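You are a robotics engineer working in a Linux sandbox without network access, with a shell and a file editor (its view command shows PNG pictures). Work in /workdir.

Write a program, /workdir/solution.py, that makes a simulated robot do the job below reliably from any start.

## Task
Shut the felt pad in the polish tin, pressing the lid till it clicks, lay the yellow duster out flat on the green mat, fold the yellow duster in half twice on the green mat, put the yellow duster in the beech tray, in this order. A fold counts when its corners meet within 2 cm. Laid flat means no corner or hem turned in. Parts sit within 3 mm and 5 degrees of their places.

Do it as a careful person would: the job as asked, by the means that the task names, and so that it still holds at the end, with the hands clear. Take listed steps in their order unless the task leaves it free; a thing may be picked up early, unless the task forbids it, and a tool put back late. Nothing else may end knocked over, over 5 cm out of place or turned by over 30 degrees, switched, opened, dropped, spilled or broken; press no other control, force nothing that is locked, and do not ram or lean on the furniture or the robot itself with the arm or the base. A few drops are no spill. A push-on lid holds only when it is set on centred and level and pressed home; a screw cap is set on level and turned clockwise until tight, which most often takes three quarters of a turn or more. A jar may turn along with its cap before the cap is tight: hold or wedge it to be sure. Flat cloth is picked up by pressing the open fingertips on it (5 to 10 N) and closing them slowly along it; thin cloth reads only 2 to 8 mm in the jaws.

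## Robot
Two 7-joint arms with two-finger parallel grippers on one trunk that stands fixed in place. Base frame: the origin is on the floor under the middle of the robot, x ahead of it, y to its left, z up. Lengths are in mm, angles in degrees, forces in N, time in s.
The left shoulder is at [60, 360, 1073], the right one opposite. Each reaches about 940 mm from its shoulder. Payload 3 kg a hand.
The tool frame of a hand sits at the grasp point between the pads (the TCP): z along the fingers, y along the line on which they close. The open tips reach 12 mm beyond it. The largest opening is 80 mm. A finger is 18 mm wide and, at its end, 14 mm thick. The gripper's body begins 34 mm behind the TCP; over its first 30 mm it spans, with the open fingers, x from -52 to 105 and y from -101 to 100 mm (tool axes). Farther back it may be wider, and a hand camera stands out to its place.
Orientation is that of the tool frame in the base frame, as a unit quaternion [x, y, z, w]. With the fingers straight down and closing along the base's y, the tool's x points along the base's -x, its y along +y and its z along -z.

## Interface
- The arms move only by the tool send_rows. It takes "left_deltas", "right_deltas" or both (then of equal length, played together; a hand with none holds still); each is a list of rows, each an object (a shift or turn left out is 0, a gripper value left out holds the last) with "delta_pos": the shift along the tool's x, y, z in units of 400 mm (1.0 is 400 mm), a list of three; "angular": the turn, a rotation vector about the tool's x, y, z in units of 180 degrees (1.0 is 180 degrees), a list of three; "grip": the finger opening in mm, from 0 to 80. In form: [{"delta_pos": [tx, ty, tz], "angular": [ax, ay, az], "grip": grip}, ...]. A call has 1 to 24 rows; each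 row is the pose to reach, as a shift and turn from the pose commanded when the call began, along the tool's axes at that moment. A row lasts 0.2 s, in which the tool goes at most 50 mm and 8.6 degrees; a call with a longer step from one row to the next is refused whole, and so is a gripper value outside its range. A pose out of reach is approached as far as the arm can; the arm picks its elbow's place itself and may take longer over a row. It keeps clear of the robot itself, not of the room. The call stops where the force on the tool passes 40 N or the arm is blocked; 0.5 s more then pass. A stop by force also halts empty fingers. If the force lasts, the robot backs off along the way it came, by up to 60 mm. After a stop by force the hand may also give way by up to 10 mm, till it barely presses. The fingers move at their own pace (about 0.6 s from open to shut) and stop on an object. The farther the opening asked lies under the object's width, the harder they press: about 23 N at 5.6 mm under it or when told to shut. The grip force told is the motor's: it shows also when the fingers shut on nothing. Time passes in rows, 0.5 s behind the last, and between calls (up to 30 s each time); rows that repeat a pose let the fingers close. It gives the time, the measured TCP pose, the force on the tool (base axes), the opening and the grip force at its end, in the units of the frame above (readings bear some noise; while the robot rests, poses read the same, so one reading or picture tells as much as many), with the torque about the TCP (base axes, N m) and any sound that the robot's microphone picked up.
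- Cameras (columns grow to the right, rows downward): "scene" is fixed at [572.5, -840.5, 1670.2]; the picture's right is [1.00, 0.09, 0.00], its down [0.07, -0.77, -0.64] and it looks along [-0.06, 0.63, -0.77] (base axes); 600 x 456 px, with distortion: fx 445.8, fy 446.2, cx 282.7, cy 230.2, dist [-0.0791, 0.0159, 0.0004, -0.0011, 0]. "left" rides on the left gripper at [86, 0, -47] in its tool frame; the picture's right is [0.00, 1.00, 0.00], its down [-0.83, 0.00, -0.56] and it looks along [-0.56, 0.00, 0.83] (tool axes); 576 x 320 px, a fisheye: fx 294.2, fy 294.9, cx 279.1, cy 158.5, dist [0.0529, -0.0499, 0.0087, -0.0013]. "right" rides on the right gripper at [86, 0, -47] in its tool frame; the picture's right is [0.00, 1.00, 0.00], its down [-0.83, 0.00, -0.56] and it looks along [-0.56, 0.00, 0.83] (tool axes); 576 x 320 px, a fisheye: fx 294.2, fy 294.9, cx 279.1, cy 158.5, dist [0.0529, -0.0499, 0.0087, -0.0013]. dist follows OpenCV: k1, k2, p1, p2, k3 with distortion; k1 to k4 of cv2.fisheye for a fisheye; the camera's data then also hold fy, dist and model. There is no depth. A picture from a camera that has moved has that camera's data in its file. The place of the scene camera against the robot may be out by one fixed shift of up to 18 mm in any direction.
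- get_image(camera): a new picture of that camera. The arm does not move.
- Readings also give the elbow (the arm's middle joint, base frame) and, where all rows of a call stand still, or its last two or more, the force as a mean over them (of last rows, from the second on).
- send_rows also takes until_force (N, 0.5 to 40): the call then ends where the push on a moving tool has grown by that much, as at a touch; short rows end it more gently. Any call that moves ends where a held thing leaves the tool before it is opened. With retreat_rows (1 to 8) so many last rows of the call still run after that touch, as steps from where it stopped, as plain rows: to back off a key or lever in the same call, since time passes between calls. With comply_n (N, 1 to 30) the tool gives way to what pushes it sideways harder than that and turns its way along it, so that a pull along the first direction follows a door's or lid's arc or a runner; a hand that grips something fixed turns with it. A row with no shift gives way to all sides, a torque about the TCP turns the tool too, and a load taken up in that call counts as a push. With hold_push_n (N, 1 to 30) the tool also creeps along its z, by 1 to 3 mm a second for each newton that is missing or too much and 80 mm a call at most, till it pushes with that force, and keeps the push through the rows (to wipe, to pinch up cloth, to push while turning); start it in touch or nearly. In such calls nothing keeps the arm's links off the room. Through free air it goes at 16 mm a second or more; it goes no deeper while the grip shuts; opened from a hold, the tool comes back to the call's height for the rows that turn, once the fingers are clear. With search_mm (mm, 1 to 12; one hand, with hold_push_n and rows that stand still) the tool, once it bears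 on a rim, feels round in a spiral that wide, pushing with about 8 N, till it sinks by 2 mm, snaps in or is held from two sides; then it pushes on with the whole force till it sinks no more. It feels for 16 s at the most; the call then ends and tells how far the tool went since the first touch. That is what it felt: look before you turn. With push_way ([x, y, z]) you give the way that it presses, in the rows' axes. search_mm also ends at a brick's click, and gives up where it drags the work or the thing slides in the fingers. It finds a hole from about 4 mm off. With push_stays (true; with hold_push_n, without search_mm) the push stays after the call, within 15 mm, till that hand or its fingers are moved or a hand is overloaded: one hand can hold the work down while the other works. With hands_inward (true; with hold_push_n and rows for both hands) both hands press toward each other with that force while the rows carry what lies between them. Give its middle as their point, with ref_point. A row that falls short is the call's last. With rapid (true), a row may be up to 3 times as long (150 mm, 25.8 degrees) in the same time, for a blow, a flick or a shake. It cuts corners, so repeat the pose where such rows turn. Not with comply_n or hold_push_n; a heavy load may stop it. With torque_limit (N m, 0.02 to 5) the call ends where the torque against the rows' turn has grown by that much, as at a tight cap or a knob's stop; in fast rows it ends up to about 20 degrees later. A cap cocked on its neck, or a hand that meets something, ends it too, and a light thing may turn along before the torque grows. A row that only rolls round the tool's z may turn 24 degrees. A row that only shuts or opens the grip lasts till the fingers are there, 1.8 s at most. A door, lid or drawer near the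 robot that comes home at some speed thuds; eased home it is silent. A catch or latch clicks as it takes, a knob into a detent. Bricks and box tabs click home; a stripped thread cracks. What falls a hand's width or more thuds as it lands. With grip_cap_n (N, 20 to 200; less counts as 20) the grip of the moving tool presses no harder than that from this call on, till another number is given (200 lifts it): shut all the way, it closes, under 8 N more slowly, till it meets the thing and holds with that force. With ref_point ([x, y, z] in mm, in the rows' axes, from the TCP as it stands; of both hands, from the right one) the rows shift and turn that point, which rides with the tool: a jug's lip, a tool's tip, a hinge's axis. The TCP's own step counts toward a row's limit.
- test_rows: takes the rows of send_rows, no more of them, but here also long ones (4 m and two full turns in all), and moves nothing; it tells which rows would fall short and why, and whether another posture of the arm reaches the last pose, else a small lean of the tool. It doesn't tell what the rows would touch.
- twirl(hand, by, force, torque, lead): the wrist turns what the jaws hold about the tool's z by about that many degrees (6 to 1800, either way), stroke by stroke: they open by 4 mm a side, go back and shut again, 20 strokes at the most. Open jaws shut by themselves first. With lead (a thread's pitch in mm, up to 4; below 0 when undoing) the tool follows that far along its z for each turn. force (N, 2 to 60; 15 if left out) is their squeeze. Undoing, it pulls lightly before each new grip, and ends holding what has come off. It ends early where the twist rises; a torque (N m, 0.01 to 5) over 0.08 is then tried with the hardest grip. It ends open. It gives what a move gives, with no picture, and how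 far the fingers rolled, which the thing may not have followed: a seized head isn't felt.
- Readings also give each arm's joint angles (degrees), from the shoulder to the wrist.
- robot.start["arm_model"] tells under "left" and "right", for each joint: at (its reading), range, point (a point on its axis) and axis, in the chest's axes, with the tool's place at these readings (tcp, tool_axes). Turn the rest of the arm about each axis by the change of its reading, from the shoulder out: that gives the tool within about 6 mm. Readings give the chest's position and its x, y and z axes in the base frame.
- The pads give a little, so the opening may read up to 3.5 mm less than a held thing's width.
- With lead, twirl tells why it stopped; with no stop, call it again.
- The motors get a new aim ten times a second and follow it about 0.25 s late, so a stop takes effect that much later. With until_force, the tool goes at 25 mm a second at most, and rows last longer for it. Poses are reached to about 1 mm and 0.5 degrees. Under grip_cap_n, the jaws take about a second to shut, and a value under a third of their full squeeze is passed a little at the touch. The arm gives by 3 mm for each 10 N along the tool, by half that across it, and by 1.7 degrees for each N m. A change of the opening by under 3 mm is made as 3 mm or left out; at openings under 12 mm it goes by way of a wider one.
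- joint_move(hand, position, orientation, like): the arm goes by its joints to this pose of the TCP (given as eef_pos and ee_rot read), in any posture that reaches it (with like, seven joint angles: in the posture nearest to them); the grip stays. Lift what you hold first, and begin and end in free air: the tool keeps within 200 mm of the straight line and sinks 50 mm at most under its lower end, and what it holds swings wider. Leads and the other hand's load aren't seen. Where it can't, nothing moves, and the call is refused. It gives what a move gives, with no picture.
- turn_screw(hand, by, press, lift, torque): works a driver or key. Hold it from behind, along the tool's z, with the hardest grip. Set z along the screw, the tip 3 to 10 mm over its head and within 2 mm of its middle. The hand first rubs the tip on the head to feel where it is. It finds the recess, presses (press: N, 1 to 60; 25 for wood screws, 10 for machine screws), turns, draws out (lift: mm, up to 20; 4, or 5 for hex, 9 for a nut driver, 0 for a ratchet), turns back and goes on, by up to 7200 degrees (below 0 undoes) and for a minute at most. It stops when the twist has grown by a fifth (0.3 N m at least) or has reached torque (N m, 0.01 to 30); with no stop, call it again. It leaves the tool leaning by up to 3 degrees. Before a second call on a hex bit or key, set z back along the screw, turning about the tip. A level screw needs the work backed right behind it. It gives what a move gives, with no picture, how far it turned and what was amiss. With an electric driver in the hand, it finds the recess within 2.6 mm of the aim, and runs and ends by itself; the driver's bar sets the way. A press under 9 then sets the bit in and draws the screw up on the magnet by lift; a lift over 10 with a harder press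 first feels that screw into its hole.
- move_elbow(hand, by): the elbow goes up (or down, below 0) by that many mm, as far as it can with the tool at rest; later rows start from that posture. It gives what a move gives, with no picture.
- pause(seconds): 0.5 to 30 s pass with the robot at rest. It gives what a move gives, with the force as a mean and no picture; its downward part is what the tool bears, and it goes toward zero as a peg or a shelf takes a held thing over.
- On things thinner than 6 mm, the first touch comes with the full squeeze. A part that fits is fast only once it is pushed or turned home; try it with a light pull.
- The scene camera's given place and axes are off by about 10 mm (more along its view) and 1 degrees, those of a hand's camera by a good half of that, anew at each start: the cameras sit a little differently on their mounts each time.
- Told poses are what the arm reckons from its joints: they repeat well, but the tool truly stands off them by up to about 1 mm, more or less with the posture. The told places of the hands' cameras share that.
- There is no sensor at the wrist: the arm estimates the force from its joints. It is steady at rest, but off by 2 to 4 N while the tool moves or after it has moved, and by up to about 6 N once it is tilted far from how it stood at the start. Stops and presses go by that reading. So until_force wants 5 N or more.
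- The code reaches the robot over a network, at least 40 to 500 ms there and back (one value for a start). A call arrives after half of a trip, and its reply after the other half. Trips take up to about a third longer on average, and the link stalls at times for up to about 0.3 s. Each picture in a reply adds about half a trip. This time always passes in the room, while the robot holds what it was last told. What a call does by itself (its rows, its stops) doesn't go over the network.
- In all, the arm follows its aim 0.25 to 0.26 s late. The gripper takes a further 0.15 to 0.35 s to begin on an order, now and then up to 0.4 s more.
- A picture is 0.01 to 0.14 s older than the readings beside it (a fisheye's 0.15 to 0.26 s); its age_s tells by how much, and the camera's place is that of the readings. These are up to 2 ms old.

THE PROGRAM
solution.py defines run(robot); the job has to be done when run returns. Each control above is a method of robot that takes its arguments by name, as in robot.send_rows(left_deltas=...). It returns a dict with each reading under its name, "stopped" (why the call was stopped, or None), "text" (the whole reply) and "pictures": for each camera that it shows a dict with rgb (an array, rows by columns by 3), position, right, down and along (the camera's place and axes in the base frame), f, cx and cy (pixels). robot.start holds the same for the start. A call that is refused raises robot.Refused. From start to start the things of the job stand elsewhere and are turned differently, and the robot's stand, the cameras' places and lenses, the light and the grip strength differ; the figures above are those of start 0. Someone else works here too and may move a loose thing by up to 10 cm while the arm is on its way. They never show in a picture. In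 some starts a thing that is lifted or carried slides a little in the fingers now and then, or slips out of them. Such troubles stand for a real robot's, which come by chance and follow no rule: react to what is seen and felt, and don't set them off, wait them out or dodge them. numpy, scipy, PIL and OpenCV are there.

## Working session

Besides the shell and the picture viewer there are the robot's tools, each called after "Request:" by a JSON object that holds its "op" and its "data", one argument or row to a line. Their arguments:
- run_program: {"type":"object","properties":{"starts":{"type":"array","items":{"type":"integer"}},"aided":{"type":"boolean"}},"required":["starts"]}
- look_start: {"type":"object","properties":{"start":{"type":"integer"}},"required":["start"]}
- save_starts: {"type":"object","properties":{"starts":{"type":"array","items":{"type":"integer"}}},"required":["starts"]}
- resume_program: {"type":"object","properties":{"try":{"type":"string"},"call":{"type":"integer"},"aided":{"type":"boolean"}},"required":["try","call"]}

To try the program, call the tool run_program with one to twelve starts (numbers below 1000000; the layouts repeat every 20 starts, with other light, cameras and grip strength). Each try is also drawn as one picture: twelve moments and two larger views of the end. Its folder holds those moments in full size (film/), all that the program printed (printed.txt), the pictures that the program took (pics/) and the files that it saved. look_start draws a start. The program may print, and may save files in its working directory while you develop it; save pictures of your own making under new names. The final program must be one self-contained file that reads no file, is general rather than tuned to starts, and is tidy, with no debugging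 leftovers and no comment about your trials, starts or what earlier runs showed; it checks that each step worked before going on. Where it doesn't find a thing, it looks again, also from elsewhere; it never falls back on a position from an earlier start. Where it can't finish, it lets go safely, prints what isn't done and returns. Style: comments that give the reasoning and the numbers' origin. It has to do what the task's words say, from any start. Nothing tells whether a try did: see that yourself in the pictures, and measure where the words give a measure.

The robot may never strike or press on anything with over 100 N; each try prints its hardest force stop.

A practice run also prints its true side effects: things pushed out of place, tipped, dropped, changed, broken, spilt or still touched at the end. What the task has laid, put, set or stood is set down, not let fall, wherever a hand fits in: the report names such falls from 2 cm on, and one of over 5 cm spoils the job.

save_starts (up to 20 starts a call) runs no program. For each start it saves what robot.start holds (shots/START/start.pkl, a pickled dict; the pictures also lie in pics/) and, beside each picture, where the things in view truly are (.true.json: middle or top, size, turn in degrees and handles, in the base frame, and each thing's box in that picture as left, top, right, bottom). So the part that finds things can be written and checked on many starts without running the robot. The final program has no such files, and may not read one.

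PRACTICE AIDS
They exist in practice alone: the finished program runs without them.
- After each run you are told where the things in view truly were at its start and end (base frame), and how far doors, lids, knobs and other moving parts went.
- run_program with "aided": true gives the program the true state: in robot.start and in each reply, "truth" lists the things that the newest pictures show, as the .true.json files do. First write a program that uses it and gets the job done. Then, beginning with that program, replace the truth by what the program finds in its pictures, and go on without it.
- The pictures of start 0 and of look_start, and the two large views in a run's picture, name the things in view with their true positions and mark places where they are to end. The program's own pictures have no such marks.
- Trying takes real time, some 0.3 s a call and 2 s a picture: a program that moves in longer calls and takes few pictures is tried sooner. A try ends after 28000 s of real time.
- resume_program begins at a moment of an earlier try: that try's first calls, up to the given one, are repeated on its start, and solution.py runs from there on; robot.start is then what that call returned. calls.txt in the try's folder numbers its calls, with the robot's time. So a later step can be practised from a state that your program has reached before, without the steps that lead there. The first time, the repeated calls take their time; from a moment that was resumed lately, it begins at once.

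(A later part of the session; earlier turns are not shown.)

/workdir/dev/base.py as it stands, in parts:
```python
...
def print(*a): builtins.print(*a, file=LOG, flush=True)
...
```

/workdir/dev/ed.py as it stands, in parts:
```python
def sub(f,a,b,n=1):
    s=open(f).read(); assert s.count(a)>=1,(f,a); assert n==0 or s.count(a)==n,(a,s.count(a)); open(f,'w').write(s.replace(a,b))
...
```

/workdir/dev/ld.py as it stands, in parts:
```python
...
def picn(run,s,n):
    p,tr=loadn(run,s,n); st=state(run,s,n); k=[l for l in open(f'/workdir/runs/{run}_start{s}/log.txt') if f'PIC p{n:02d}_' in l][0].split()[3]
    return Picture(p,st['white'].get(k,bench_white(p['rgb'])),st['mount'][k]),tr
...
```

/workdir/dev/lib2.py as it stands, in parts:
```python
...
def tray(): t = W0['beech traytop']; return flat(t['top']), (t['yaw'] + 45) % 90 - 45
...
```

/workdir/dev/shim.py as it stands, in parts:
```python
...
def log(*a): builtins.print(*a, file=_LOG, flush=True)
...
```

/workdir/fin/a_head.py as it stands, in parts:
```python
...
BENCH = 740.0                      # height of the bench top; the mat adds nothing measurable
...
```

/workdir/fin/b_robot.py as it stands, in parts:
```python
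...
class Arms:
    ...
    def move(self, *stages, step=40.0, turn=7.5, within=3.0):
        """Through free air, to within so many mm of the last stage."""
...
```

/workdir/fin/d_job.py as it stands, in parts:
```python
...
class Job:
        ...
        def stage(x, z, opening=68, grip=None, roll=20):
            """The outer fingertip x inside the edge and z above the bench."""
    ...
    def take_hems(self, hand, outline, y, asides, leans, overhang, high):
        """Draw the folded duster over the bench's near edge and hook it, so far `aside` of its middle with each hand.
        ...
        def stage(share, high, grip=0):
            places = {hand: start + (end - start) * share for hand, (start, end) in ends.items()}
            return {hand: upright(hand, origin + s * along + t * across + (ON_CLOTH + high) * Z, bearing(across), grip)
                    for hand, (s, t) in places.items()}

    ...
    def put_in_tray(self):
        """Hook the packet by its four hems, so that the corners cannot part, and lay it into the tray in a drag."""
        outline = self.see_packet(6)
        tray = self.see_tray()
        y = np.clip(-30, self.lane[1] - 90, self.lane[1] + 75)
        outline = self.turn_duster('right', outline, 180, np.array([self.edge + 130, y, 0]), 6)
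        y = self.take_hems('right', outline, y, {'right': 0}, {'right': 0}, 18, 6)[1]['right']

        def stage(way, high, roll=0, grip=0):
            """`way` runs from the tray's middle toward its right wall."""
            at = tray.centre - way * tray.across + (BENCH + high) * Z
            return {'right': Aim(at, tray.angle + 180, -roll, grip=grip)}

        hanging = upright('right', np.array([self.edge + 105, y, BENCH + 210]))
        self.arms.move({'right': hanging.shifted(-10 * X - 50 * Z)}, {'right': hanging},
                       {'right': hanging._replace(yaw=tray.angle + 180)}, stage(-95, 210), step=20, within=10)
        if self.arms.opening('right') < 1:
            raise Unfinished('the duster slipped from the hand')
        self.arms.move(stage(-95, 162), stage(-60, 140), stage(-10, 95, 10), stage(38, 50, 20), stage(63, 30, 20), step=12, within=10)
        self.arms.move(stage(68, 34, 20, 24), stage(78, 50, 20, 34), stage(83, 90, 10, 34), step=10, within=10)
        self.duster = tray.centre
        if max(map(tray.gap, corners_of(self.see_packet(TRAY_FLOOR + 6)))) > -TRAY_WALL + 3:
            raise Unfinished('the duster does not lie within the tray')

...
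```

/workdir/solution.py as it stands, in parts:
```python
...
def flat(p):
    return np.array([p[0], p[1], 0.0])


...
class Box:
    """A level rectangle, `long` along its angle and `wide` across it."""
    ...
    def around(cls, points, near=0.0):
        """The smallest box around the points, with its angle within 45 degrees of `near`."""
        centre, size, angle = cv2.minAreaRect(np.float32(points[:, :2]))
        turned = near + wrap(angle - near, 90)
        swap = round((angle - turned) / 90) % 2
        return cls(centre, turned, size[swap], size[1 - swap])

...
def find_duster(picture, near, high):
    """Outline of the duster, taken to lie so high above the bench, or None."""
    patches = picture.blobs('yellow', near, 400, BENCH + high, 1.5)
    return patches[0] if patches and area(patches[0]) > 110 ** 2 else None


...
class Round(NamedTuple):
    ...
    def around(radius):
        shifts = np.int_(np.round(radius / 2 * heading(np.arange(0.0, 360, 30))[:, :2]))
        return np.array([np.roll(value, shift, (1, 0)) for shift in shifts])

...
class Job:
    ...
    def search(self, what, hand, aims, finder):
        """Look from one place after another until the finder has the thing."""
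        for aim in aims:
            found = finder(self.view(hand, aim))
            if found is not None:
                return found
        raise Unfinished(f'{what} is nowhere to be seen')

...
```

```bash
cd /workdir; cat fin/a_head.py fin/b_robot.py
```

```text
"""Shut the felt pad in the polish tin; lay the duster flat on the mat, fold it twice, put it in the tray.

Everything is located with the two hand cameras, which are first calibrated against the mat's edges.
Lengths are in mm and angles in degrees, in the base frame. The bench and the mat are square to the
robot, with the mat's tray side to the right (-y) and its board side to the left (+y).
"""
from typing import NamedTuple

import cv2
import numpy as np
from scipy.ndimage import gaussian_filter1d
from scipy.optimize import least_squares
from scipy.spatial.transform import Rotation

# Sizes of the things, as measured on them. Places are never assumed.
BENCH = 740.0                      # height of the bench top; the mat adds nothing measurable
MAT = 420.0, 400.0                 # along x and along y
TRAY_SIDE, TRAY_HIGH, TRAY_WALL, TRAY_FLOOR = 236.0, 26.0, 7.0, 6.0
BOARD, BOARD_HIGH = (360.0, 170.0), 20.0
TIN_RADIUS, TIN_HIGH, TIN_MOUTH, TIN_RED = 28.0, 40.2, 24.8, 26.5   # mouth: inner radius; red: height of the paint
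LID_RADIUS, LID_HIGH, SHUT_HIGH = 28.7, 14.5, 44.5                  # shut: height of the tin with its lid home
PAD_RADIUS, PAD_HIGH = 20.0, 15.2
CLOTH = 304.0                      # side of the duster when it lies flat

TIP, FINGER = 12.0, 14.0           # the tips reach this far beyond the TCP and are this thick
HANDS = ('left', 'right')
SIDE = {'left': 1, 'right': -1}
X, Y, Z = np.eye(3)


class Unfinished(Exception):
    """A step could not be completed."""


class OutOfReach(Unfinished):
    """An arm could not follow its line."""


# ---------------------------------------------------------------- geometry

def flat(p):
    return np.array([p[0], p[1], 0.0])


def length(v):
    return float(np.linalg.norm(v))


def unit(v):
    return flat(v) / length(flat(v))


def heading(angle):
    """Level unit vector, or one per angle."""
    a = np.radians(angle)
    return np.stack([np.cos(a), np.sin(a), np.zeros_like(a)], axis=-1)


def bearing(v):
    return float(np.degrees(np.arctan2(v[1], v[0])))


def left_of(v):
    return np.array([-v[1], v[0], 0.0])


def wrap(angle, period):
    return (angle + period / 2) % period - period / 2


class Box:
    """A level rectangle, `long` along its angle and `wide` across it."""

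    def __init__(self, centre, angle, long, wide):
        self.centre, self.angle, self.long, self.wide = flat(centre), float(angle), float(long), float(wide)
        self.along, self.across = heading(self.angle), heading(self.angle + 90)

    @classmethod
    def around(cls, points, near=0.0):
        """The smallest box around the points, with its angle within 45 degrees of `near`."""
        centre, size, angle = cv2.minAreaRect(np.float32(points[:, :2]))
        turned = near + wrap(angle - near, 90)
        swap = round((angle - turned) / 90) % 2
        return cls(centre, turned, size[swap], size[1 - swap])

    def toward(self, other, share):
        return Box(self.centre + (other.centre - self.centre) * share, self.angle + (other.angle - self.angle) * share,
                   self.long, self.wide)

    def corners(self):
        return np.array([self.centre + a * self.long / 2 * self.along + b * self.wide / 2 * self.across
                         for a, b in ((-1, -1), (1, -1), (1, 1), (-1, 1))])

    def gap(self, point):
        """Distance of a point from the box, negative inside it."""
        return -cv2.pointPolygonTest(np.float32(self.corners()[:, :2]), (float(point[0]), float(point[1])), True)

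    def rim(self, count=60):
        """Points along the four sides, with their outward normals."""
        corners = self.corners()
        share = np.linspace(0.03, 0.97, count)[:, None]
        sides = list(zip(corners, np.roll(corners, -1, axis=0)))
        return (np.vstack([p + (q - p) * share for p, q in sides]),
                np.vstack([np.tile(-left_of(unit(q - p)), (count, 1)) for p, q in sides]))


# ---------------------------------------------------------------- the arms

DOWN = Rotation.from_quat([0, 1, 0, 0])
# Joint angles with the elbow swung outward. From there a hand rolls near the trunk without straightening its wrist.
ELBOW_OUT = [-50, 45, 95, 145, -50, 60, -10]


class Aim(NamedTuple):
    """A pose of a hand, and the opening to have there (None keeps it).

    At yaw 0 the camera is on the robot's side of the fingers. A positive pitch swings the fingers
    toward the camera's side; roll swings them along the line on which they close."""
    at: np.ndarray
    yaw: float
    roll: float = 0.0
    pitch: float = 0.0
    grip: float = None

    def turn(self):
        return Rotation.from_euler('ZXY', self[1:4], degrees=True) * DOWN

    def shifted(self, by):
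        return self._replace(at=self.at + by)

    def toward(self, other, share):
        return Aim(*(a + (b - a) * share for a, b in zip(self[:4], other[:4])), other.grip)


def shoulder(hand):
    return np.array([60.0, 360.0 * SIDE[hand], 1073.0])


def spare_reach(hand, aim):
    """How far the arm is from being stretched out. The wrist lies 207 behind the TCP and 88 toward the
    shoulder, and gets 712 from the shoulder."""
    along = aim.turn().apply(Z)
    out = aim.at - shoulder(hand)
    out -= along * (out @ along)
    return 712 - length(aim.at - 207 * along - 88 * out / length(out) - shoulder(hand))


class Arms:
    """Moves in the base frame. Every call starts from the measured pose, so no error is carried along."""

    def __init__(self, robot):
        self.robot, self.state = robot, robot.start

    def pose(self, hand):
        at = np.array(self.state[hand + '_eef_pos'], float)
        yaw, roll, pitch = (Rotation.from_quat(self.state[hand + '_ee_rot']) * DOWN.inv()).as_euler('ZXY', degrees=True)
        middle = bearing(at - shoulder(hand)) - 45 * SIDE[hand]      # the middle of the last joint's range
        return Aim(at, middle + wrap(yaw - middle, 360), roll, pitch)

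    def opening(self, hand):
        return self.state[hand + '_opening']

    def play(self, rows, **options):
        """One call; each row maps hands to aims. Returns whether it ended at a touch that was asked for."""
        for hand in rows[0]:
            start = self.pose(hand)
            back = start.turn().inv()
            options[hand + '_deltas'] = [
                {'delta_pos': list(back.apply(aim.at - start.at) / 400),
                 'angular': list((back * aim.turn()).as_rotvec() / np.pi),
                 **({} if aim.grip is None else {'grip': float(aim.grip)})} for aim in (row[hand] for row in rows)]
        self.state = self.robot.send_rows(**options)
        stopped = self.state['stopped']
        if stopped and 'as was asked' not in stopped:
            raise Unfinished(f'a move was stopped ({stopped})')
        return bool(stopped)

    def rows(self, stages, step, turn):
        """Straight lines through the stages, in rows of at most `step` mm and `turn` degrees."""
        rows, last = [], {hand: self.pose(hand) for hand in stages[0]}
        for stage in stages:
            count = int(np.ceil(max(max(length(aim.at - last[hand].at) / step,
                                        length(np.subtract(aim[1:4], last[hand][1:4])) / turn, 1)
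                                    for hand, aim in stage.items())))
            rows += [{hand: last[hand].toward(aim, (i + 1) / count) for hand, aim in stage.items()} for i in range(count)]
            last = stage
        return rows

    def miss(self, stage):
        return max(length(aim.at - self.pose(hand).at) for hand, aim in stage.items())

    def move(self, *stages, step=40.0, turn=7.5, within=3.0):
        """Through free air, to within so many mm of the last stage."""
        rows = self.rows(stages, step, turn)
        while rows:
            # An arm that lags or fell short at the end of a call first catches up with its line.
            rows = self.rows(rows[:1], 45.0, 8.0) + rows[1:]
            self.play(rows[:24])
            rows = rows[24:]
        for _ in range(2):
            if self.miss(stages[-1]) > within:
                self.play(self.rows(stages[-1:], 20.0, 4.0)[:24])
        if self.miss(stages[-1]) > within + 6:
            raise OutOfReach('a place is out of reach')

    def swing(self, hand, aim):
        """By the joints, into a known posture. The hand may sink by 50 mm on the way, so both ends must be high."""
        self.state = self.robot.joint_move(hand=hand, position=list(aim.at), orientation=list(aim.turn().as_quat()), like=ELBOW_OUT)
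        if self.state['stopped']:
            raise Unfinished(f"a move was stopped ({self.state['stopped']})")

    def fly(self, hand, aim, within):
        """To a high place: first up, then in a straight line or, if the wrist gets stuck on that, by the joints."""
        self.rise(hand, min(aim.at[2], BENCH + 140))
        try:
            self.move({hand: aim}, within=within)
        except OutOfReach:
            self.rise(hand, BENCH + 200)
            self.swing(hand, aim._replace(at=flat(aim.at) + max(aim.at[2], BENCH + 220) * Z))
            self.move({hand: aim}, within=within)

    def rise(self, hand, z):
        pose = self.pose(hand)
        if pose.at[2] < z - 5:
            self.move({hand: pose.shifted((z - pose.at[2]) * Z)}, within=20)

    def feel(self, stage, force=7):
        """Slowly toward the stage; returns whether something was touched on the way."""
        return self.play(self.rows([stage], 4.0, 4.0), until_force=force)

    def grip(self, hands, opening, cap=40):
        self.state = self.robot.send_rows(**{hand + '_deltas': [{'grip': opening}] for hand in hands}, grip_cap_n=cap)

    def lift(self, hands, by):
        self.move({hand: self.pose(hand).shifted(by * Z) for hand in hands})

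    def shot(self, hand):
        """The fisheyes' pictures are a quarter of a second old, so the arm first comes to rest."""
        self.state = self.robot.pause(seconds=0.5)
        return self.robot.get_image(camera=hand)['pictures'][hand]
```

```bash
cd /workdir; cat > dev/t19.py <<'EOF'
import sys,glob,re,os,numpy as np
run=sys.argv[1]
rows=[]
for d in sorted(glob.glob(f'/workdir/runs/{run}_start*'),key=lambda d:int(d.split('start')[-1])):
    L=open(d+'/log.txt').read().split('\n')
    last=None; cyc=None; k=0
    for l in L:
        if l.startswith('CYCLE'): cyc=l.split()[1:]; pre=last; k+=1
        m=re.match(r'#(\d+) PIC (p\d+)_(\S+) \w+ \((\[\[.*\]\]), ([\d.]+), ([\d.]+)\)',l)
        if m and 'see_duster' in m.group(3):
            c=np.array(eval(m.group(4)),float); last=c
            if cyc:
                Q=lambda c: max(np.linalg.norm((c[i]-c[j])[:2]) for i in range(4) for j in range(i))
                rel=lambda c: np.int_(np.round(c[:,:2]-np.median(c[:,:2],axis=0))).tolist()
                rows.append((cyc[1],int(cyc[0]),k,d.split('start')[-1],m.group(2),'Q%2.0f->%2.0f'%(Q(pre),Q(c)),rel(pre),rel(c),np.int_(c[:,2]-740).tolist()))
                cyc=None
for r in sorted(rows): print(*r)
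EOF
python dev/t19.py 042
```

```text
new 0 1 142 p39 Q 9->24 [[2, 2], [-7, 1], [-2, -4], [2, -1]] [[13, -6], [3, -3], [-3, 3], [-9, 3]] [16, 18, 4, 2]
new 0 1 147 p39 Q 5->18 [[2, 2], [0, 0], [-2, -2], [0, 0]] [[10, -4], [4, -2], [-7, 4], [-4, 2]] [8, 7, 2, 1]
new 0 1 151 p36 Q 7->16 [[2, 2], [-4, 1], [-2, -4], [2, -1]] [[8, 0], [2, 2], [-8, 0], [-2, 0]] [6, 4, 2, 1]
new 0 1 154 p35 Q 6->24 [[1, 0], [-4, 0], [-1, -4], [2, 2]] [[14, -9], [0, 0], [-8, 0], [0, 5]] [3, 4, 2, 1]
new 0 1 157 p37 Q10->26 [[0, 0], [-4, -4], [0, 0], [2, 4]] [[18, -11], [0, -2], [-6, 2], [0, 4]] [3, 5, 3, 1]
new 0 2 143 p41 Q 5->49 [[0, 0], [-4, 0], [0, -2], [2, 2]] [[4, -4], [-4, 0], [-7, 0], [19, 42]] [7, 3, 1, 1]
new 0 2 146 p40 Q23->31 [[0, 2], [0, 1], [16, -8], [-6, -1]] [[0, -2], [0, 2], [12, -6], [-14, 10]] [13, 2, 1, 1]
new 0 3 159 p44 Q15->22 [[3, -4], [2, -2], [-3, 2], [-2, 10]] [[4, -6], [2, -3], [-2, 3], [-8, 13]] [5, 5, 3, 6]
new 0 4 140 p46 Q28->24 [[2, -4], [-5, 4], [-2, -10], [12, 14]] [[5, -7], [-3, 3], [-6, -3], [3, 17]] [22, 18, 8, 7]
new 0 4 152 p51 Q25->25 [[3, -4], [-7, 3], [-3, -3], [16, 14]] [[7, -8], [-4, 2], [-5, -2], [4, 18]] [7, 5, 1, 1]
new 0 5 142 p54 Q22->23 [[6, -4], [0, 4], [-12, -6], [0, 12]] [[10, -5], [2, 5], [-10, -7], [-2, 14]] [12, 17, 6, 1]
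new 0 5 151 p48 Q19->133 [[2, -2], [-2, 2], [-7, -6], [10, 2]] [[16, -9], [20, -5], [-112, 5], [-16, 87]] [1, 3, 1, 9]
new 0 5 154 p49 Q30->28 [[-10, -2], [-11, 2], [19, -2], [10, 15]] [[-12, -2], [-14, 2], [12, -4], [14, 9]] [2, 1, 1, 1]
new 0 6 146 p54 Q13->16 [[4, -4], [-2, 4], [-6, -4], [2, 6]] [[2, -6], [-2, 2], [-10, -2], [6, 4]] [12, 4, 1, 1]
new 25 1 159 p38 Q 9->12 [[3, -2], [-2, -4], [-2, 2], [2, 4]] [[1, -4], [-3, -2], [-1, 2], [2, 8]] [17, 16, 15, 13]
new 25 2 140 p40 Q24->20 [[2, -4], [-4, 4], [-2, -4], [4, 20]] [[6, -6], [-2, 2], [-4, -2], [2, 14]] [19, 12, 4, 1]
new 25 2 145 p43 Q11->29 [[4, 0], [-2, 4], [-1, -7], [1, 0]] [[15, -8], [1, 2], [-13, -2], [-1, 10]] [15, 14, 4, 1]
new 25 2 152 p41 Q21->18 [[8, -6], [0, 0], [-2, 0], [0, 14]] [[8, -6], [-2, 0], [-6, 0], [2, 12]] [7, 3, 1, 1]
new 25 2 153 p41 Q 7->23 [[4, 0], [-3, 2], [-3, -2], [3, 0]] [[16, -4], [2, 2], [-8, -2], [-2, 2]] [14, 14, 4, 1]
new 25 3 142 p46 Q12->23 [[8, -2], [-1, 6], [-2, -5], [1, 2]] [[13, -10], [4, 0], [-8, 0], [-4, 6]] [19, 19, 13, 1]
new 25 3 151 p42 Q13->28 [[6, -1], [3, 1], [-6, -3], [-3, 8]] [[10, -3], [6, 2], [-6, -2], [-12, 14]] [19, 17, 2, 1]
new 25 3 154 p42 Q17->28 [[2, -6], [-2, 0], [-2, 0], [12, 8]] [[-4, -4], [-6, 1], [4, -1], [21, 8]] [19, 18, 1, 16]
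new 25 3 157 p43 Q28->57 [[12, -10], [-4, 0], [-6, 0], [4, 16]] [[10, -14], [-10, -4], [-18, 4], [38, 8]] [2, 2, 1, 1]
new 25 4 146 p47 Q16->17 [[2, -2], [-2, 2], [-5, -6], [6, 6]] [[3, -8], [-3, 3], [-12, -1], [4, 1]] [9, 6, 1, 1]
new 25 5 159 p50 Q22->24 [[0, -10], [-5, -4], [0, 4], [0, 12]] [[-2, -10], [-4, -4], [2, 4], [4, 13]] [4, 3, 6, 7]
new 25 6 140 p52 Q22->22 [[4, -6], [-1, 4], [-1, -4], [1, 16]] [[0, -4], [0, 4], [4, -8], [0, 14]] [27, 23, 16, 4]
new 25 6 152 p57 Q22->26 [[2, -7], [-6, 2], [-2, -2], [8, 14]] [[4, -12], [-6, 2], [-4, -2], [18, 10]] [12, 10, 1, 13]
new 42 1 143 p38 Q 7-> 5 [[0, 3], [-4, 0], [0, -3], [2, 0]] [[0, 0], [-4, 0], [0, -2], [2, 0]] [5, 3, 3, 1]
new 42 1 146 p37 Q13->22 [[1, 4], [-10, 2], [-1, -8], [1, -2]] [[2, 0], [-2, 2], [12, -12], [-8, 0]] [14, 3, 1, 1]
new 42 2 159 p41 Q13->16 [[1, -5], [-3, -3], [-1, 3], [4, 8]] [[1, -6], [1, -4], [-2, 4], [-1, 10]] [7, 5, 4, 2]
new 42 3 140 p43 Q23->24 [[6, -4], [-3, 4], [-3, -4], [3, 18]] [[3, -4], [-4, 4], [-3, -10], [6, 12]] [20, 13, 9, 1]
new 42 3 145 p47 Q28->217 [[9, -4], [-5, 4], [-11, -8], [5, 16]] [[200, -50], [-2, 4], [-12, -4], [2, 11]] [2, 23, 8, 2]
new 42 3 152 p47 Q22->19 [[9, -4], [-3, 2], [-5, -2], [3, 18]] [[4, -9], [-6, 1], [-4, -1], [11, 9]] [12, 8, 3, 4]
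new 42 3 153 p47 Q29->153 [[26, -1], [1, 7], [-3, -3], [-1, 1]] [[144, -42], [2, 12], [-2, -2], [-2, 2]] [1, 14, 2, 1]
new 42 4 142 p50 Q14->16 [[10, -1], [2, 10], [-4, -2], [-2, 1]] [[7, -4], [3, 6], [-8, -4], [-3, 4]] [19, 22, 18, 1]
new 42 4 151 p45 Q23->14 [[9, -3], [0, 2], [-8, -2], [0, 18]] [[0, 0], [-3, 6], [0, -4], [10, 0]] [31, 28, 1, 1]
new 42 4 154 p45 Q29->27 [[-10, -2], [-12, 2], [10, -2], [14, 12]] [[-12, -2], [-13, 2], [13, -4], [12, 10]] [12, 10, 1, 12]
new 42 5 146 p50 Q16->13 [[4, -6], [-4, 4], [-11, -2], [4, 2]] [[2, -5], [-2, 5], [-2, -5], [2, 7]] [12, 6, 1, 1]
new 42 6 159 p59 Q25->21 [[-2, -8], [-12, -4], [2, 4], [8, 12]] [[-8, -7], [-10, 0], [8, 0], [8, 8]] [3, 4, 8, 2]
old 25 1 140 p36 Q 7->12 [[3, 2], [-2, 0], [-1, -4], [1, 0]] [[4, -2], [-2, 2], [-4, -2], [2, 8]] [21, 15, 10, 1]
old 25 1 145 p40 Q 8->13 [[4, 0], [-2, 0], [0, -7], [0, 0]] [[5, -2], [-1, 2], [-5, -6], [1, 6]] [22, 18, 9, 1]
old 25 1 152 p38 Q 6->14 [[1, 0], [-4, 0], [-1, -4], [2, 0]] [[6, -6], [0, 0], [-2, 0], [0, 6]] [6, 5, 2, 1]
old 25 1 153 p38 Q 9-> 7 [[0, 0], [-5, 0], [0, -7], [2, 1]] [[4, 0], [-2, 2], [-4, 0], [2, 0]] [7, 6, 2, 1]
old 25 2 142 p43 Q18->14 [[12, -2], [1, 2], [-1, -2], [-5, 5]] [[10, -4], [2, 4], [-2, -4], [-2, 4]] [9, 9, 3, 1]
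old 25 2 147 p43 Q16->176 [[9, -3], [4, -1], [-6, 1], [-4, 6]] [[0, 0], [0, 0], [-6, 4], [170, -6]] [4, 3, 1, 5]
old 25 2 151 p39 Q15->17 [[8, 2], [2, 3], [-6, -2], [-2, -2]] [[4, 0], [2, 2], [-12, 0], [-2, -2]] [8, 8, 1, 1]
old 25 2 154 p38 Q24->22 [[5, -2], [-2, 2], [-8, -2], [2, 20]] [[1, -3], [-1, 2], [-2, -2], [16, 10]] [11, 9, 1, 1]
old 25 2 157 p40 Q25->28 [[18, -8], [0, -2], [-4, 2], [0, 10]] [[15, -14], [-2, -2], [-4, 2], [2, 11]] [10, 12, 4, 1]
old 25 3 146 p44 Q26->15 [[0, -1], [0, 1], [14, -9], [-8, 5]] [[2, -2], [-2, 2], [-6, -4], [5, 6]] [15, 6, 1, 1]
old 25 4 159 p47 Q21->22 [[3, -6], [1, -3], [-1, 3], [-5, 13]] [[0, -10], [-6, -4], [0, 4], [0, 12]] [6, 7, 5, 4]
old 25 5 140 p49 Q27->23 [[3, -6], [-3, 4], [-3, -4], [12, 18]] [[2, -8], [-2, 4], [-6, -4], [5, 16]] [22, 19, 9, 10]
old 25 5 152 p54 Q26->22 [[4, -8], [-6, 2], [-4, -2], [6, 18]] [[4, -9], [-4, 2], [-5, -2], [9, 12]] [8, 10, 1, 1]
old 25 6 142 p57 Q23->25 [[10, -6], [2, 6], [-10, -8], [-2, 14]] [[14, -7], [5, 6], [-9, -6], [-5, 9]] [11, 17, 7, 1]
old 25 6 154 p53 Q28->28 [[-11, -3], [-13, 1], [11, -1], [13, 12]] [[-12, -4], [-10, 0], [10, 0], [10, 14]] [12, 11, 1, 1]
```

```bash
cd /workdir; cat > dev/t20.py <<'EOF'
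exec(open('/workdir/dev/ld.py').read())
import re
run='042'
for d in sorted(glob.glob(f'/workdir/runs/{run}_start*')):
    s=d.split('start')[-1]
    L=open(d+'/log.txt').read().split('\n'); cyc=None
    for l in L:
        if l.startswith('CYCLE'): cyc=l.split()[1:]; hand=[]
        m=re.search(r' r \[([-\d., ]+)\]',l)
        if cyc and m and '_exp' in l and 'see_duster' not in l: hand.append(eval(m.group(1)))
        m=re.match(r'#(\d+) PIC p(\d+)_(\S+) ',l)
        if m and cyc and 'see_duster' in m.group(3):
            if cyc[1]=='old':
                pic,tr=picn(run,s,int(m.group(2))); t=tr['yellow duster']
                o=find_duster(pic,flat(t['centre']),6); b=Box.around(o)
                print(s,m.group(2),cyc,'hand',hand[-2],'box',b.centre[:2]-np.array(hand[-2])[:2],round(b.angle,1),round(b.long),round(b.wide),'C',np.median(t['own_corners'],axis=0)[:2]-np.array(hand[-2])[:2])
            cyc=None
EOF
python dev/t20.py; grep -n "aside\|def stage" -A2 runs/038_start*/solution.py 2>/dev/null | head -20; ls runs/038_start* | head -30
```

```text
140 36 ['25', 'old'] hand (377.1, -36.3, 765.2) box [37.8 21.4] -1.3 159 162 C [-37.6 -44.2]
140 49 ['25', 'old'] hand (375.5, -36.1, 764.5) box [47.  21.5] -1.9 161 158 C [-28.5 -34.4]
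142 43 ['25', 'old'] hand (377.3, -36.2, 765.2) box [32.9 22.8] -4.5 164 161 C [-43.8 -41.3]
142 57 ['25', 'old'] hand (377.2, -35.0, 764.9) box [44.6 21.2] 0.0 166 158 C [-28.2 -40. ]
145 40 ['25', 'old'] hand (377.5, -37.0, 765.3) box [37.5 20.7] -3.6 160 160 C [-38.5 -39.5]
146 44 ['25', 'old'] hand (376.1, -57.2, 764.7) box [40.4 20.2] 0.7 163 160 C [-32.1 -47.3]
147 43 ['25', 'old'] hand (376.2, -37.4, 763.6) box [58.5 20.3] -4.1 178 161 C [-30.7 -44.1]
151 39 ['25', 'old'] hand (376.5, -37.1, 764.2) box [34.9 25.6] -7.7 166 161 C [-39.  -43.4]
152 38 ['25', 'old'] hand (426.5, -35.9, 764.8) box [34.1 21.1] -1.6 156 157 C [-45.  -40.6]
152 54 ['25', 'old'] hand (426.8, -36.3, 764.5) box [42.4 20.9] -1.1 162 160 C [-32.8 -38.7]
153 38 ['25', 'old'] hand (424.3, -34.8, 764.6) box [26.6 21.4] -9.2 161 159 C [-56.8 -35.7]
154 38 ['25', 'old'] hand (425.9, -36.7, 763.9) box [35.9 22. ] 0.0 164 166 C [-39.9 -42.3]
154 53 ['25', 'old'] hand (426.4, -34.2, 765.3) box [39.5 24.7] 4.2 168 160 C [-16.9 -50.3]
157 40 ['25', 'old'] hand (425.4, -34.1, 765.2) box [32.1 18.3] -6.5 158 162 C [-47.4 -38.9]
159 47 ['25', 'old'] hand (376.4, -37.2, 764.1) box [32.9 23.2] 0.0 164 159 C [-24.9 -47.3]
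runs/038_start0/solution.py:584:            aside = Box(tray.centre + forward * X, angle, TRAY_SIDE, TRAY_SIDE)
runs/038_start0/solution.py:585:            end = Box(aside.centre + (limit - aside.corners()[:, 1].max()) * Y, angle, TRAY_SIDE, TRAY_SIDE)
runs/038_start0/solution.py:586:            for route in ([end], [aside, end]):
runs/038_start0/solution.py-587-                gap = min(a.toward(b, share).gap(tin) - LID_RADIUS
runs/038_start0/solution.py-588-                          for a, b in zip([tray] + route, route) for share in np.linspace(0.1, 1, 10))
--
runs/038_start0/solution.py:638:        self.stand_aside(other(hand), aim.at)
runs/038_start0/solution.py-639-        self.arms.fly(hand, aim, 10)
runs/038_start0/solution.py-640-        return self.look(hand)
--
runs/038_start0/solution.py:642:    def stand_aside(self, hand, place):
runs/038_start0/solution.py-643-        """Keep a hand out of the way, and out of the picture, of the other one when that goes to the place."""
runs/038_start0/solution.py-644-        if SIDE[hand] * (self.arms.pose(hand).at - place)[1] < 370:
--
runs/038_start0/solution.py:925:            self.stand_aside(hand, aims[other(hand)].at)
runs/038_start0/solution.py-926-
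runs/038_start0/solution.py-927-    def land(self, aims):
--
runs/038_start0/solution.py:969:        def stage(x, z, opening=68, grip=None, roll=20):
runs/038_start0/solution.py-970-            """The outer fingertip x inside the edge and z above the bench."""
runs/038_start0:
calls.txt
film
film.png
log.txt
p01_survey.pkl
p02_survey.pkl
p03_survey.pkl
p04_survey.pkl
p05_survey.pkl
p06_survey.pkl
p07_survey.pkl
p08_survey.pkl
p09_survey.pkl
p10_survey.pkl
p11_survey.pkl
p12_survey.pkl
p13_put_pad_in_tin-see_tray.pkl
p14_put_pad_in_tin-seek.pkl
p15_put_pad_in_tin-seek.pkl
p16_put_pad_in_tin-seek.pkl
p17_approach-close_look.pkl
p18_approach-close_look.pkl
p19_approach-close_look.pkl
p20_put_pad_in_tin-try_pad.pkl
p21_try_pad-close_look.pkl
p22_approach-close_look.pkl
p23_approach-close_look.pkl
p24_try_lid-close_look.pkl
p25_make_room-see_board.pkl
```

```bash
cd /workdir; cat fin/c_vision.py; sed -n 296,335p fin/d_job.py
```

```text
# ---------------------------------------------------------------- pictures

# Colours are told apart by r = log(R/G) and b = log(B/G), taken relative to the grey bench, which
# neither exposure nor shadow changes much. Typical (r, b): mat (-0.3, -0.2), tray (0.3, -0.3),
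# board (0.2, -0.1), duster (0.2, -0.65), inside of the tin (0.35, -0.75), lid and tin (0.8, -0.1).
COLOURS = {
    'grey': lambda r, b: (abs(r) < 0.11) & (abs(b) < 0.12),
    'green': lambda r, b: (r < -0.13) & (b < -0.04),
    'wood': lambda r, b: (r > 0.1) & (r < 0.55) & (r + b > -0.2),
    'yellow': lambda r, b: (r > 0.04) & (b < -0.28) & (r + b < -0.17),
    'amber': lambda r, b: (r > 0.12) & (b < -0.25),
    'pale': lambda r, b: (abs(r) < 0.22) & (abs(b) < 0.28),
    'red': lambda r, b: (r > 0.35) & (b > -0.4),
}
# Edges are located in plain sums of R, G and B, in which blur moves an edge to neither side.
LIGHT, REDNESS, WARMTH, DARK_RED = np.ones(3) / 3, np.array([1, -1, 0.0]), np.array([1, 0, -1.0]), np.array([-1, 0, 0.0])
NO_BLUE = np.array([2 / 3, 0, -1])           # high for both the amber and the black inside the tin, low for steel


def chroma(rgb):
    logs = np.log(rgb + 4.0)       # the 4 counts keep the grain of dark pixels from swinging the ratios
    return logs[..., 0] - logs[..., 1], logs[..., 2] - logs[..., 1]


def bench_white(rgb):
    """Gains that make the bench grey: it is the commonest bright, nearly neutral colour in a wide view."""
    smooth = cv2.GaussianBlur(np.float32(rgb), (0, 0), 2)
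    r, b = chroma(smooth)
    mode = np.zeros(2)
    for radius in (0.22, 0.16, 0.12, 0.08, 0.06):
        weight = (np.hypot(r - mode[0], b - mode[1]) < radius) * smooth[..., 1] ** 2 + 1e-9
        mode = np.array([np.average(r, weights=weight), np.average(b, weights=weight)])
    return np.float32([np.exp(-mode[0]), 1, np.exp(-mode[1])])


class Picture:
    """A picture from a hand's fisheye camera, read at points of the base frame."""

    def __init__(self, shot, white, mount):
        self.shot = shot
        self.rgb = cv2.GaussianBlur(np.float32(shot['rgb']), (0, 0), 0.8) * white
        self.remount(mount)

    def remount(self, mount):
        """mount: how the camera truly sits against its told place, as a shift and a turn in its own axes."""
        told = np.array([self.shot['right'], self.shot['down'], self.shot['along']], float)
        self.origin = np.array(self.shot['position'], float) + mount[:3] @ told
        self.axes = Rotation.from_rotvec(mount[3:], degrees=True).as_matrix() @ told

    def sight(self, points):
        """The points in the camera's own axes."""
        return (points - self.origin) @ self.axes.T

    def colour(self, points):
        """R, G, B at the points; NaN where they are out of the picture."""
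        shot, q = self.shot, self.sight(points)
        off = np.hypot(q[..., 0], q[..., 1]) + 1e-9
        angle = np.arctan2(off, q[..., 2])
        scale = angle * (1 + sum(k * angle ** (2 * i + 2) for i, k in enumerate(shot['dist']))) / off
        column = np.where(angle < 1.15, shot['f'] * scale * q[..., 0] + shot['cx'], -9)   # the lens model's range
        row = shot['fy'] * scale * q[..., 1] + shot['cy']
        shape = (-1, column.shape[-1])
        values = cv2.remap(self.rgb, np.float32(column).reshape(shape), np.float32(row).reshape(shape),
                           cv2.INTER_LINEAR, borderMode=cv2.BORDER_CONSTANT, borderValue=(np.nan,) * 3)
        return values.reshape(q.shape)

    def in_plain_view(self, points):
        """Whether all points are in the picture and above the open fingers, which begin 17 degrees under its axis."""
        q = self.sight(points)
        behind_finger = (q[:, 1] > 0.29 * q[:, 2]) & (abs(q[:, 0]) > 0.25 * q[:, 2])
        return not (behind_finger.any() or np.isnan(self.colour(points)).any())

    def shows(self, name, points):
        return COLOURS[name](*chroma(self.colour(points)))

    def blobs(self, name, centre, reach, z, cell=2.0):
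        """Outlines (level points) of the patches of a colour on the plane z around a place, largest first."""
        grid = plane(centre, reach, z, cell)
        mask = cv2.morphologyEx(np.uint8(self.shows(name, grid)), cv2.MORPH_OPEN, np.ones((3, 3), np.uint8))
        contours = cv2.findContours(mask, cv2.RETR_EXTERNAL, cv2.CHAIN_APPROX_NONE)[0]
        return [grid[c[:, 0, 1], c[:, 0, 0]] * [1, 1, 0] for c in sorted(contours, key=cv2.contourArea, reverse=True)]

    def edges(self, channel, points, normals, reach):
        """Where, along each normal, the channel falls most steeply, and how steeply (0 where unseen)."""
        pixel = np.median(np.linalg.norm(points - self.origin, axis=1)) / self.shot['f']
        steps = np.arange(-reach - 3 * pixel, reach + 3 * pixel, pixel / 3)
        profile = self.colour(points[:, None] + steps[:, None] * normals[:, None]) @ channel
        fall = np.nan_to_num(-gaussian_filter1d(profile, 2.5, axis=1, order=1, mode='nearest')) * 3
        peak = np.argmax(fall[:, 9:-9], axis=1) + 9
        before, top, after = (fall[np.arange(len(points)), peak + k] for k in (-1, 0, 1))
        shift = np.clip((after - before) / (2 * np.maximum(2 * top - before - after, 1e-6)), -1, 1)
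        return steps[peak] + shift * pixel / 3, top

    def silhouette(self, points, normals, low, high):
        """An upright wall shows its foot on the side that faces the camera, and its top on the other."""
        facing = np.sum((self.origin - points) * normals, axis=1) > 0
        return points + np.where(facing, low, high)[:, None] * Z


def plane(centre, reach, z, cell):
    steps = np.arange(-reach, reach + cell / 2, cell)
    x, y = np.meshgrid(centre[0] + steps, centre[1] + steps)
    return np.stack([x, y, np.full_like(x, z)], axis=-1)


def area(outline):
    return cv2.contourArea(np.float32(outline[:, :2]))


def robust_fit(design, offsets, scale):
    """Least squares that gives up on the points that lie well over `scale` off. Also marks those that fit."""
    fit = np.zeros(design.shape[1])
    for widen in (8, 4, 2, 1, 1, 1):
        weight = 1 / (1 + ((offsets - design @ fit) / (scale * widen)) ** 2)
        fit = np.linalg.lstsq(design * weight[:, None], offsets * weight, rcond=1e-3)[0]
    return fit, abs(offsets - design @ fit) < 2 * scale


# ---------------------------------------------------------------- finding the things

def find_mat(pictures, centre, reach):
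    """Rough extent of the mat: the bounds of the large green patches. Things on it only cut into its sides."""
    patches = [o for p in pictures for o in p.blobs('green', centre, reach, BENCH, 4.0)[:1] if area(o) > 200 ** 2]
    if not patches:
        return None
    points = np.vstack(patches)
    low, high = np.percentile(points, 2, axis=0), np.percentile(points, 98, axis=0)
    return Box((low + high) / 2, 0, *MAT)


def calibrate(pictures, mat):
    """Fit both cameras' mounts and the mat's place so that all pictures agree on where the mat's sides are.

    The told camera places are out by some 6 mm and 0.6 degrees, several times what the lid and the hems
    allow. Turning the hand between pictures separates a camera's shift from the mat's; changing its height
    separates shift from tilt. Returns the mounts, the mat and the typical miss in pixels."""
    guess = np.concatenate([np.zeros(12), mat.centre[:2]])
    for reach in (24, 5):
        points, normals = mat.rim()
        seen = []
        for hand, picture in pictures:
            offset, steep = picture.edges(DARK_RED, points + BENCH * Z, normals, reach)
            found = points + BENCH * Z + offset[:, None] * normals
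            keep = (steep > 3) & picture.shows('green', found - 7 * normals) & picture.shows('grey', found + 7 * normals)
            seen.append((HANDS.index(hand), picture, picture.sight(found[keep]), normals[keep], points[keep] - mat.centre))

        def misses(trial):
            parts = [0.2 * trial[:12] / np.tile([6, 6, 6, 0.6, 0.6, 0.6], 2)]     # a weak pull to the told places
            for index, picture, rays, outward, rim in seen:
                picture.remount(trial[6 * index:6 * index + 6])
                rays = rays @ picture.axes
                rays = rays * ((BENCH - picture.origin[2]) / rays[:, 2:])
                miss = np.sum((picture.origin + rays - flat(trial[12:]) - rim) * outward, axis=1)
                parts.append(miss * picture.shot['f'] / np.linalg.norm(rays, axis=1))
            return np.concatenate(parts)

        for scale in (4.0, 0.5):
            guess = least_squares(misses, guess, loss='cauchy', f_scale=scale).x
        left = abs(misses(guess)[12:])
        mat = Box(guess[12:], 0, *MAT)
    return dict(zip(HANDS, guess[:12].reshape(2, 6))), mat, np.median(left) if len(left) > 300 else np.inf


def find_bench_edge(pictures, mat):
    """x of the bench's near edge: the drop in brightness beyond the grey strip in front of the mat."""
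    points = mat.centre + BENCH * Z - (mat.long / 2 + 28) * X + np.linspace(-200, 200, 80)[:, None] * Y
    found = []
    for picture in pictures:
        offset, steep = picture.edges(LIGHT, points, np.tile(-X, (len(points), 1)), 18)
        edge = points - offset[:, None] * X
        found += list(edge[(steep > 4) & picture.shows('grey', edge + 7 * X), 0])
    return float(np.median(found)) if len(found) > 20 else None


def find_tray(picture, near, reach=350):
    for outline in picture.blobs('wood', near, reach, BENCH + TRAY_HIGH / 2):
        box = Box.around(outline)
        if max(abs(box.long - TRAY_SIDE), abs(box.wide - TRAY_SIDE)) > 30:
            continue
        for search in (14, 5):
            box = Box(box.centre, box.angle, TRAY_SIDE, TRAY_SIDE)
            points, normals = box.rim(40)
            offset, steep = picture.edges(WARMTH, picture.silhouette(points, normals, BENCH, BENCH + TRAY_HIGH), normals, search)
            lever = np.cross(points - box.centre, normals)[:, 2] * np.radians(1)
            keep = steep > 2
            fit, good = robust_fit(np.c_[normals[:, :2], lever, np.ones(len(lever))][keep], offset[keep], 1.2)
            box = Box(box.centre + flat(fit), box.angle + fit[2], TRAY_SIDE, TRAY_SIDE)
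        if good.sum() > 70:
            return box
    return None


def find_board(picture, near):
    """The rectangle that covers most wood and least bench or mat. What the duster hides counts for nothing."""
    def best(centre, reach, cell, angles):
        fits = []
        for angle in angles:
            grid = plane(np.zeros(3), reach, 0, cell) @ [heading(angle), heading(angle + 90), Z] + centre + (BENCH + BOARD_HIGH) * Z
            r, b = chroma(picture.colour(grid))
            wood, bare = COLOURS['wood'](r, b), COLOURS['grey'](r, b) | COLOURS['green'](r, b)
            size = int(BOARD[0] / cell), int(BOARD[1] / cell)
            wood, bare = (cv2.blur(np.float32(mask), size, borderType=cv2.BORDER_CONSTANT) for mask in (wood, bare))
            peak = np.unravel_index(np.argmax(wood - bare), wood.shape)
            fits.append((wood[peak], bare[peak], Box(grid[peak], angle, *BOARD)))
        return max(fits, key=lambda fit: fit[0] - fit[1])

    board = best(near, 400, 170 / 35, range(-40, 41, 4))[2]
    wood, bare, board = best(board.centre, 205, 170 / 85, board.angle + np.arange(-4, 4.1, 0.5))
    # Glare makes up to a sixth of the polished top look bare. The tray is of wood too, but lies beyond the mat.
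    sound = wood > 0.25 and bare < 0.2 and board.centre[1] > near[1] - 200
    return board if sound and picture.in_plain_view(board.corners() + (BENCH + BOARD_HIGH) * Z) else None


def find_duster(picture, near, high):
    """Outline of the duster, taken to lie so high above the bench, or None."""
    patches = picture.blobs('yellow', near, 400, BENCH + high, 1.5)
    return patches[0] if patches and area(patches[0]) > 110 ** 2 else None


def corners_of(outline):
    """The points that lie farthest along the box's diagonals: near right, far right, far left, near left."""
    box = Box.around(outline)
    return np.array([outline[np.argmax(outline @ (a * box.along + b * box.across))]
                     for a, b in ((-1, -1), (1, -1), (1, 1), (-1, 1))])


class Ring(NamedTuple):
    """An outline of a round thing: an upright wall from `foot` to `top` above the bench, across which `channel` falls."""
    radius: float
    foot: float
    top: float
    channel: np.ndarray
    near_only: bool = False        # only the side toward the camera shows it


class Round(NamedTuple):
    """A round thing shows a disc of its colour that stands out by `contrast` in a sum of the logs of R, G and B."""
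    radius: float
    high: float
    colour: str
    logs: tuple
    contrast: float
    rings: list


TIN_WALL = [Ring(TIN_RADIUS, 0, 0, REDNESS, True), Ring(TIN_RADIUS, TIN_RED, TIN_RED, -REDNESS, True)]
TIN_RINGS = TIN_WALL + [Ring(TIN_MOUTH, TIN_HIGH, TIN_HIGH, NO_BLUE)]
ROUND = {
    'pad': Round(PAD_RADIUS, PAD_HIGH, 'pale', (0.5, 0.5, 0), 0.06, [Ring(PAD_RADIUS, PAD_HIGH, PAD_HIGH, LIGHT)]),
    'lid': Round(LID_RADIUS, LID_HIGH, 'red', (1, -2, 1), 0.3, [Ring(LID_RADIUS, 0, LID_HIGH, REDNESS)]),
    'empty tin': Round(TIN_MOUTH, TIN_HIGH, 'amber', (0, 1, -1), 0.2, TIN_RINGS),
    'filled tin': Round(PAD_RADIUS, TIN_HIGH - 2, 'pale', (0.5, 0.5, 0), 0.06, TIN_RINGS),
    'shut tin': Round(LID_RADIUS, SHUT_HIGH, 'red', (1, -2, 1), 0.3,
                      [Ring(LID_RADIUS, SHUT_HIGH - LID_HIGH, SHUT_HIGH, REDNESS)]),
}


def discs(picture, thing, near, reach):
    """Places where a disc of the thing's size stands out on most sides, the clearest first."""
    grid = plane(near, reach, BENCH + thing.high, 2.0)
    value = cv2.GaussianBlur(np.log(picture.colour(grid) + 4) @ thing.logs, (0, 0), 0.8)

    def around(radius):
        shifts = np.int_(np.round(radius / 2 * heading(np.arange(0.0, 360, 30))[:, :2]))
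        return np.array([np.roll(value, shift, (1, 0)) for shift in shifts])

    # The weakest third of the directions is left out: the thing's own wall shows there.
    contrast = np.sort(np.nan_to_num(around(thing.radius - 5) - around(thing.radius + 5)), axis=0)[4:].mean(axis=0) \
        * (np.sort(np.nan_to_num(value - around(thing.radius + 5)), axis=0)[4] > thing.contrast)
    peaks = (contrast > thing.contrast) & (contrast == cv2.dilate(contrast, np.ones((21, 21), np.uint8)))
    peaks &= cv2.blur(np.float32(picture.shows(thing.colour, grid)), (9, 9)) > 0.6
    return [flat(p) for p in grid[peaks][np.argsort(-contrast[peaks])]]


def fit_rings(picture, centre, rings):
    """Centre of a round thing from its outlines, and the share of their points that agree with it."""
    normals = heading(np.arange(0.0, 360, 5))
    pixel = length(picture.origin - centre - BENCH * Z) / picture.shot['f']
    for search in (8.0, 4.0, 2.0):
        toward = flat(picture.origin - centre)
        facing = normals @ toward > max(TIN_RADIUS + 8, 0.35 * length(toward))     # from straight above, no wall shows
        design, offsets, total = [], [], 0
        for ring in rings:
            if ring.near_only and not facing.any():
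                continue
            chosen = normals[facing] if ring.near_only else normals
            points = picture.silhouette(centre + ring.radius * chosen, chosen, BENCH + ring.foot, BENCH + ring.top)
            offset, steep = picture.edges(ring.channel, points, chosen, search)
            keep = steep > max(1.5, 0.25 * np.percentile(steep, 75))
            design.append(chosen[keep, :2])
            offsets.append(offset[keep])
            total += len(chosen)
        if not total:
            return centre, 0.0
        fit, good = robust_fit(np.vstack(design), np.concatenate(offsets), 0.3 * pixel + search / 5)
        centre = centre + flat(fit)
    return centre, good.sum() / total


def find_round(picture, name, near, reach):
    """Centre of the pad, the lid or the tin, or None. Discs propose places; the outlines decide."""
    fits = [fit_rings(picture, place, ROUND[name].rings) for place in discs(picture, ROUND[name], near, reach)[:12]]
    centre, share = max(fits, key=lambda fit: fit[1], default=(None, 0))
    return centre if share > 0.62 else None      # a like thing of another height agrees in three fifths of the points at most


        if bumped and self.arms.pose('right').at[2] > aim.at[2] + 4 or share < 0.4 or length(centre - flat(aim.at)) > 4:
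            raise Unfinished('the pad does not hang in the tin')
        self.release()
        if find_round(self.close_look(aim), 'filled tin', centre, 40) is None:
            raise Unfinished('the pad is not in the tin')

    def shut_tin(self):
        self.persist(self.try_lid, self.start_over)
        del self.places['lid']

    def try_lid(self):
        self.take('lid', self.places['tin'])
        aim = self.approach('filled tin', GRASPS['lid']._replace(high=GRASPS['lid'].high + SHUT_HIGH - LID_HIGH))
        self.bring('lid', aim)
        self.arms.move({'right': aim.shifted(17 * Z)}, within=0.5)           # the lid goes 11 mm over the neck
        if not self.arms.feel({'right': aim.shifted(-8 * Z)}, 6):
            raise Unfinished('the lid met no tin')
        heard = str(self.arms.state.get('heard'))
        pose = self.arms.pose('right')
        self.arms.play([{'right': pose}] * 10, hold_push_n=28, push_way=list(pose.turn().inv().apply(-Z)))
        heard += str(self.arms.state.get('heard'))
        if 'snap' not in heard and 'click' not in heard:
            raise Unfinished('the lid did not click')
        self.release()
        found = find_round(self.close_look(aim), 'shut tin', self.places['tin'], 40)
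        if found is None:
            raise Unfinished('the lid is not on the tin')
        self.places['tin'] = found

    # ------------------------------------------------------------ making room

    def carry_tin(self, place):
        def step():
            self.take('shut tin', place)
            self.set_down(self.grasp_at('tin', place, GRASPS['tin'], self.held.pitch))
            self.places['tin'] = place
        self.persist(step, self.start_over)

    def slide_tray(self, route):
        """By its left wall, without lifting it."""
```

```bash
cd /workdir; cp -r fin fin_v042; python - <<'EOF'
exec(open('/workdir/dev/ed.py').read())
sub(J, """        y = self.take_hems('right', outline, y, {'right': 0}, {'right': 0}, 18, 6)[1]['right']
""", """        # The hand holds 25 mm off the middle, toward the loose corners: else the lowest one droops and is tucked under.
        y = self.take_hems('right', outline, y, {'right': -25}, {'right': 0}, 18, 6)[1]['right']
""")
sub(J, """            at = tray.centre - way * tray.across + (BENCH + high) * Z
""", """            at = tray.centre - way * tray.across + 22 * tray.along + (BENCH + high) * Z
""")
sub(J, """        self.arms.move(stage(-95, 162), stage(-60, 140), stage(-10, 95, 10), stage(38, 50, 20), stage(63, 30, 20), step=12, within=10)
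        self.arms.move(stage(68, 34, 20, 24), stage(78, 50, 20, 34), stage(83, 90, 10, 34), step=10, within=10)
""", """        # The fold touches down just inside the left wall. The slope is gentle enough to keep the layers taut.
        self.arms.move(stage(-95, 162), stage(-62, 140), stage(-16, 95, 10), stage(28, 50, 20), stage(51, 30, 20), step=12, within=10)
        self.arms.move(stage(56, 34, 20, 24), stage(66, 50, 20, 34), stage(71, 90, 10, 34), step=10, within=10)
""")
EOF
sh dev/mk.sh fin/a_head.py fin/b_robot.py fin/c_vision.py fin/d_job.py dev/shim.py; tail -5 solution.py; cat dev/rep.py
```

```text
Job.__init__ = _keep
_run = run
def run(robot):
    global SPY
    SPY = Spy(robot); _run(SPY)
"""python dev/rep.py RUN : short report on each try of a run from the shim's log"""
import sys,glob,re,os,numpy as np
run=sys.argv[1]
for d in sorted(glob.glob(f'/workdir/runs/{run}_start*'),key=lambda d:int(d.split('start')[-1])):
    L=open(d+'/log.txt').read().split('\n') if os.path.exists(d+'/log.txt') else []
    out=[]
    for l in L:
        m=re.match(r'#(\d+) PIC (p\d+)_(\S+) \w+ \((\[\[.*\]\]), ([\d.]+), ([\d.]+)\)',l)
        if m and 'see_duster' in m.group(3):
            c=np.array(eval(m.group(4)),float)[:,:2]; t=m.group(3).split('-')[0]; o=float(m.group(5))
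            D=lambda i,j:np.linalg.norm(c[i]-c[j])
            if t in('lay_flat','smooth','fold_once'): out.append(f'{m.group(2)}flat[{min(D(i,(i+1)%4) for i in range(4)):.0f},{D(0,2):.0f},{D(1,3):.0f},{o}]')
            elif t in('fold_twice','bring_to_edge','turn_duster','take_hems') and o>.42: out.append(f'{m.group(2)}h[{min(D(0,1),D(0,3)):.0f},{min(D(2,3),D(2,1)):.0f}]')
            elif t in('see_packet','put_in_tray','bring_to_edge','turn_duster','take_hems'): out.append(f'{m.group(2)}Q{max(D(i,j) for i in range(4) for j in range(i)):.0f}')
        if '/hook' in l and 'grip_cap_n' in l: out.append('hook'+str(re.findall(r' o([\d.]+)',l)).replace("'",''))
        if 'short by' in l and 'survey' not in l and sum('SHORT' in o for o in out)<4: out.append('SHORT'+l.split()[0]+l.split()[2])
    pr=open(d+'/printed.txt').read().strip().replace('\n',' | ')
    print(d.split('start')[-1].ljust(4),' '.join(out),'\n     ',re.sub(r'Not done: ([^,.]*).*',r'[\1]',pr)[:400])
```

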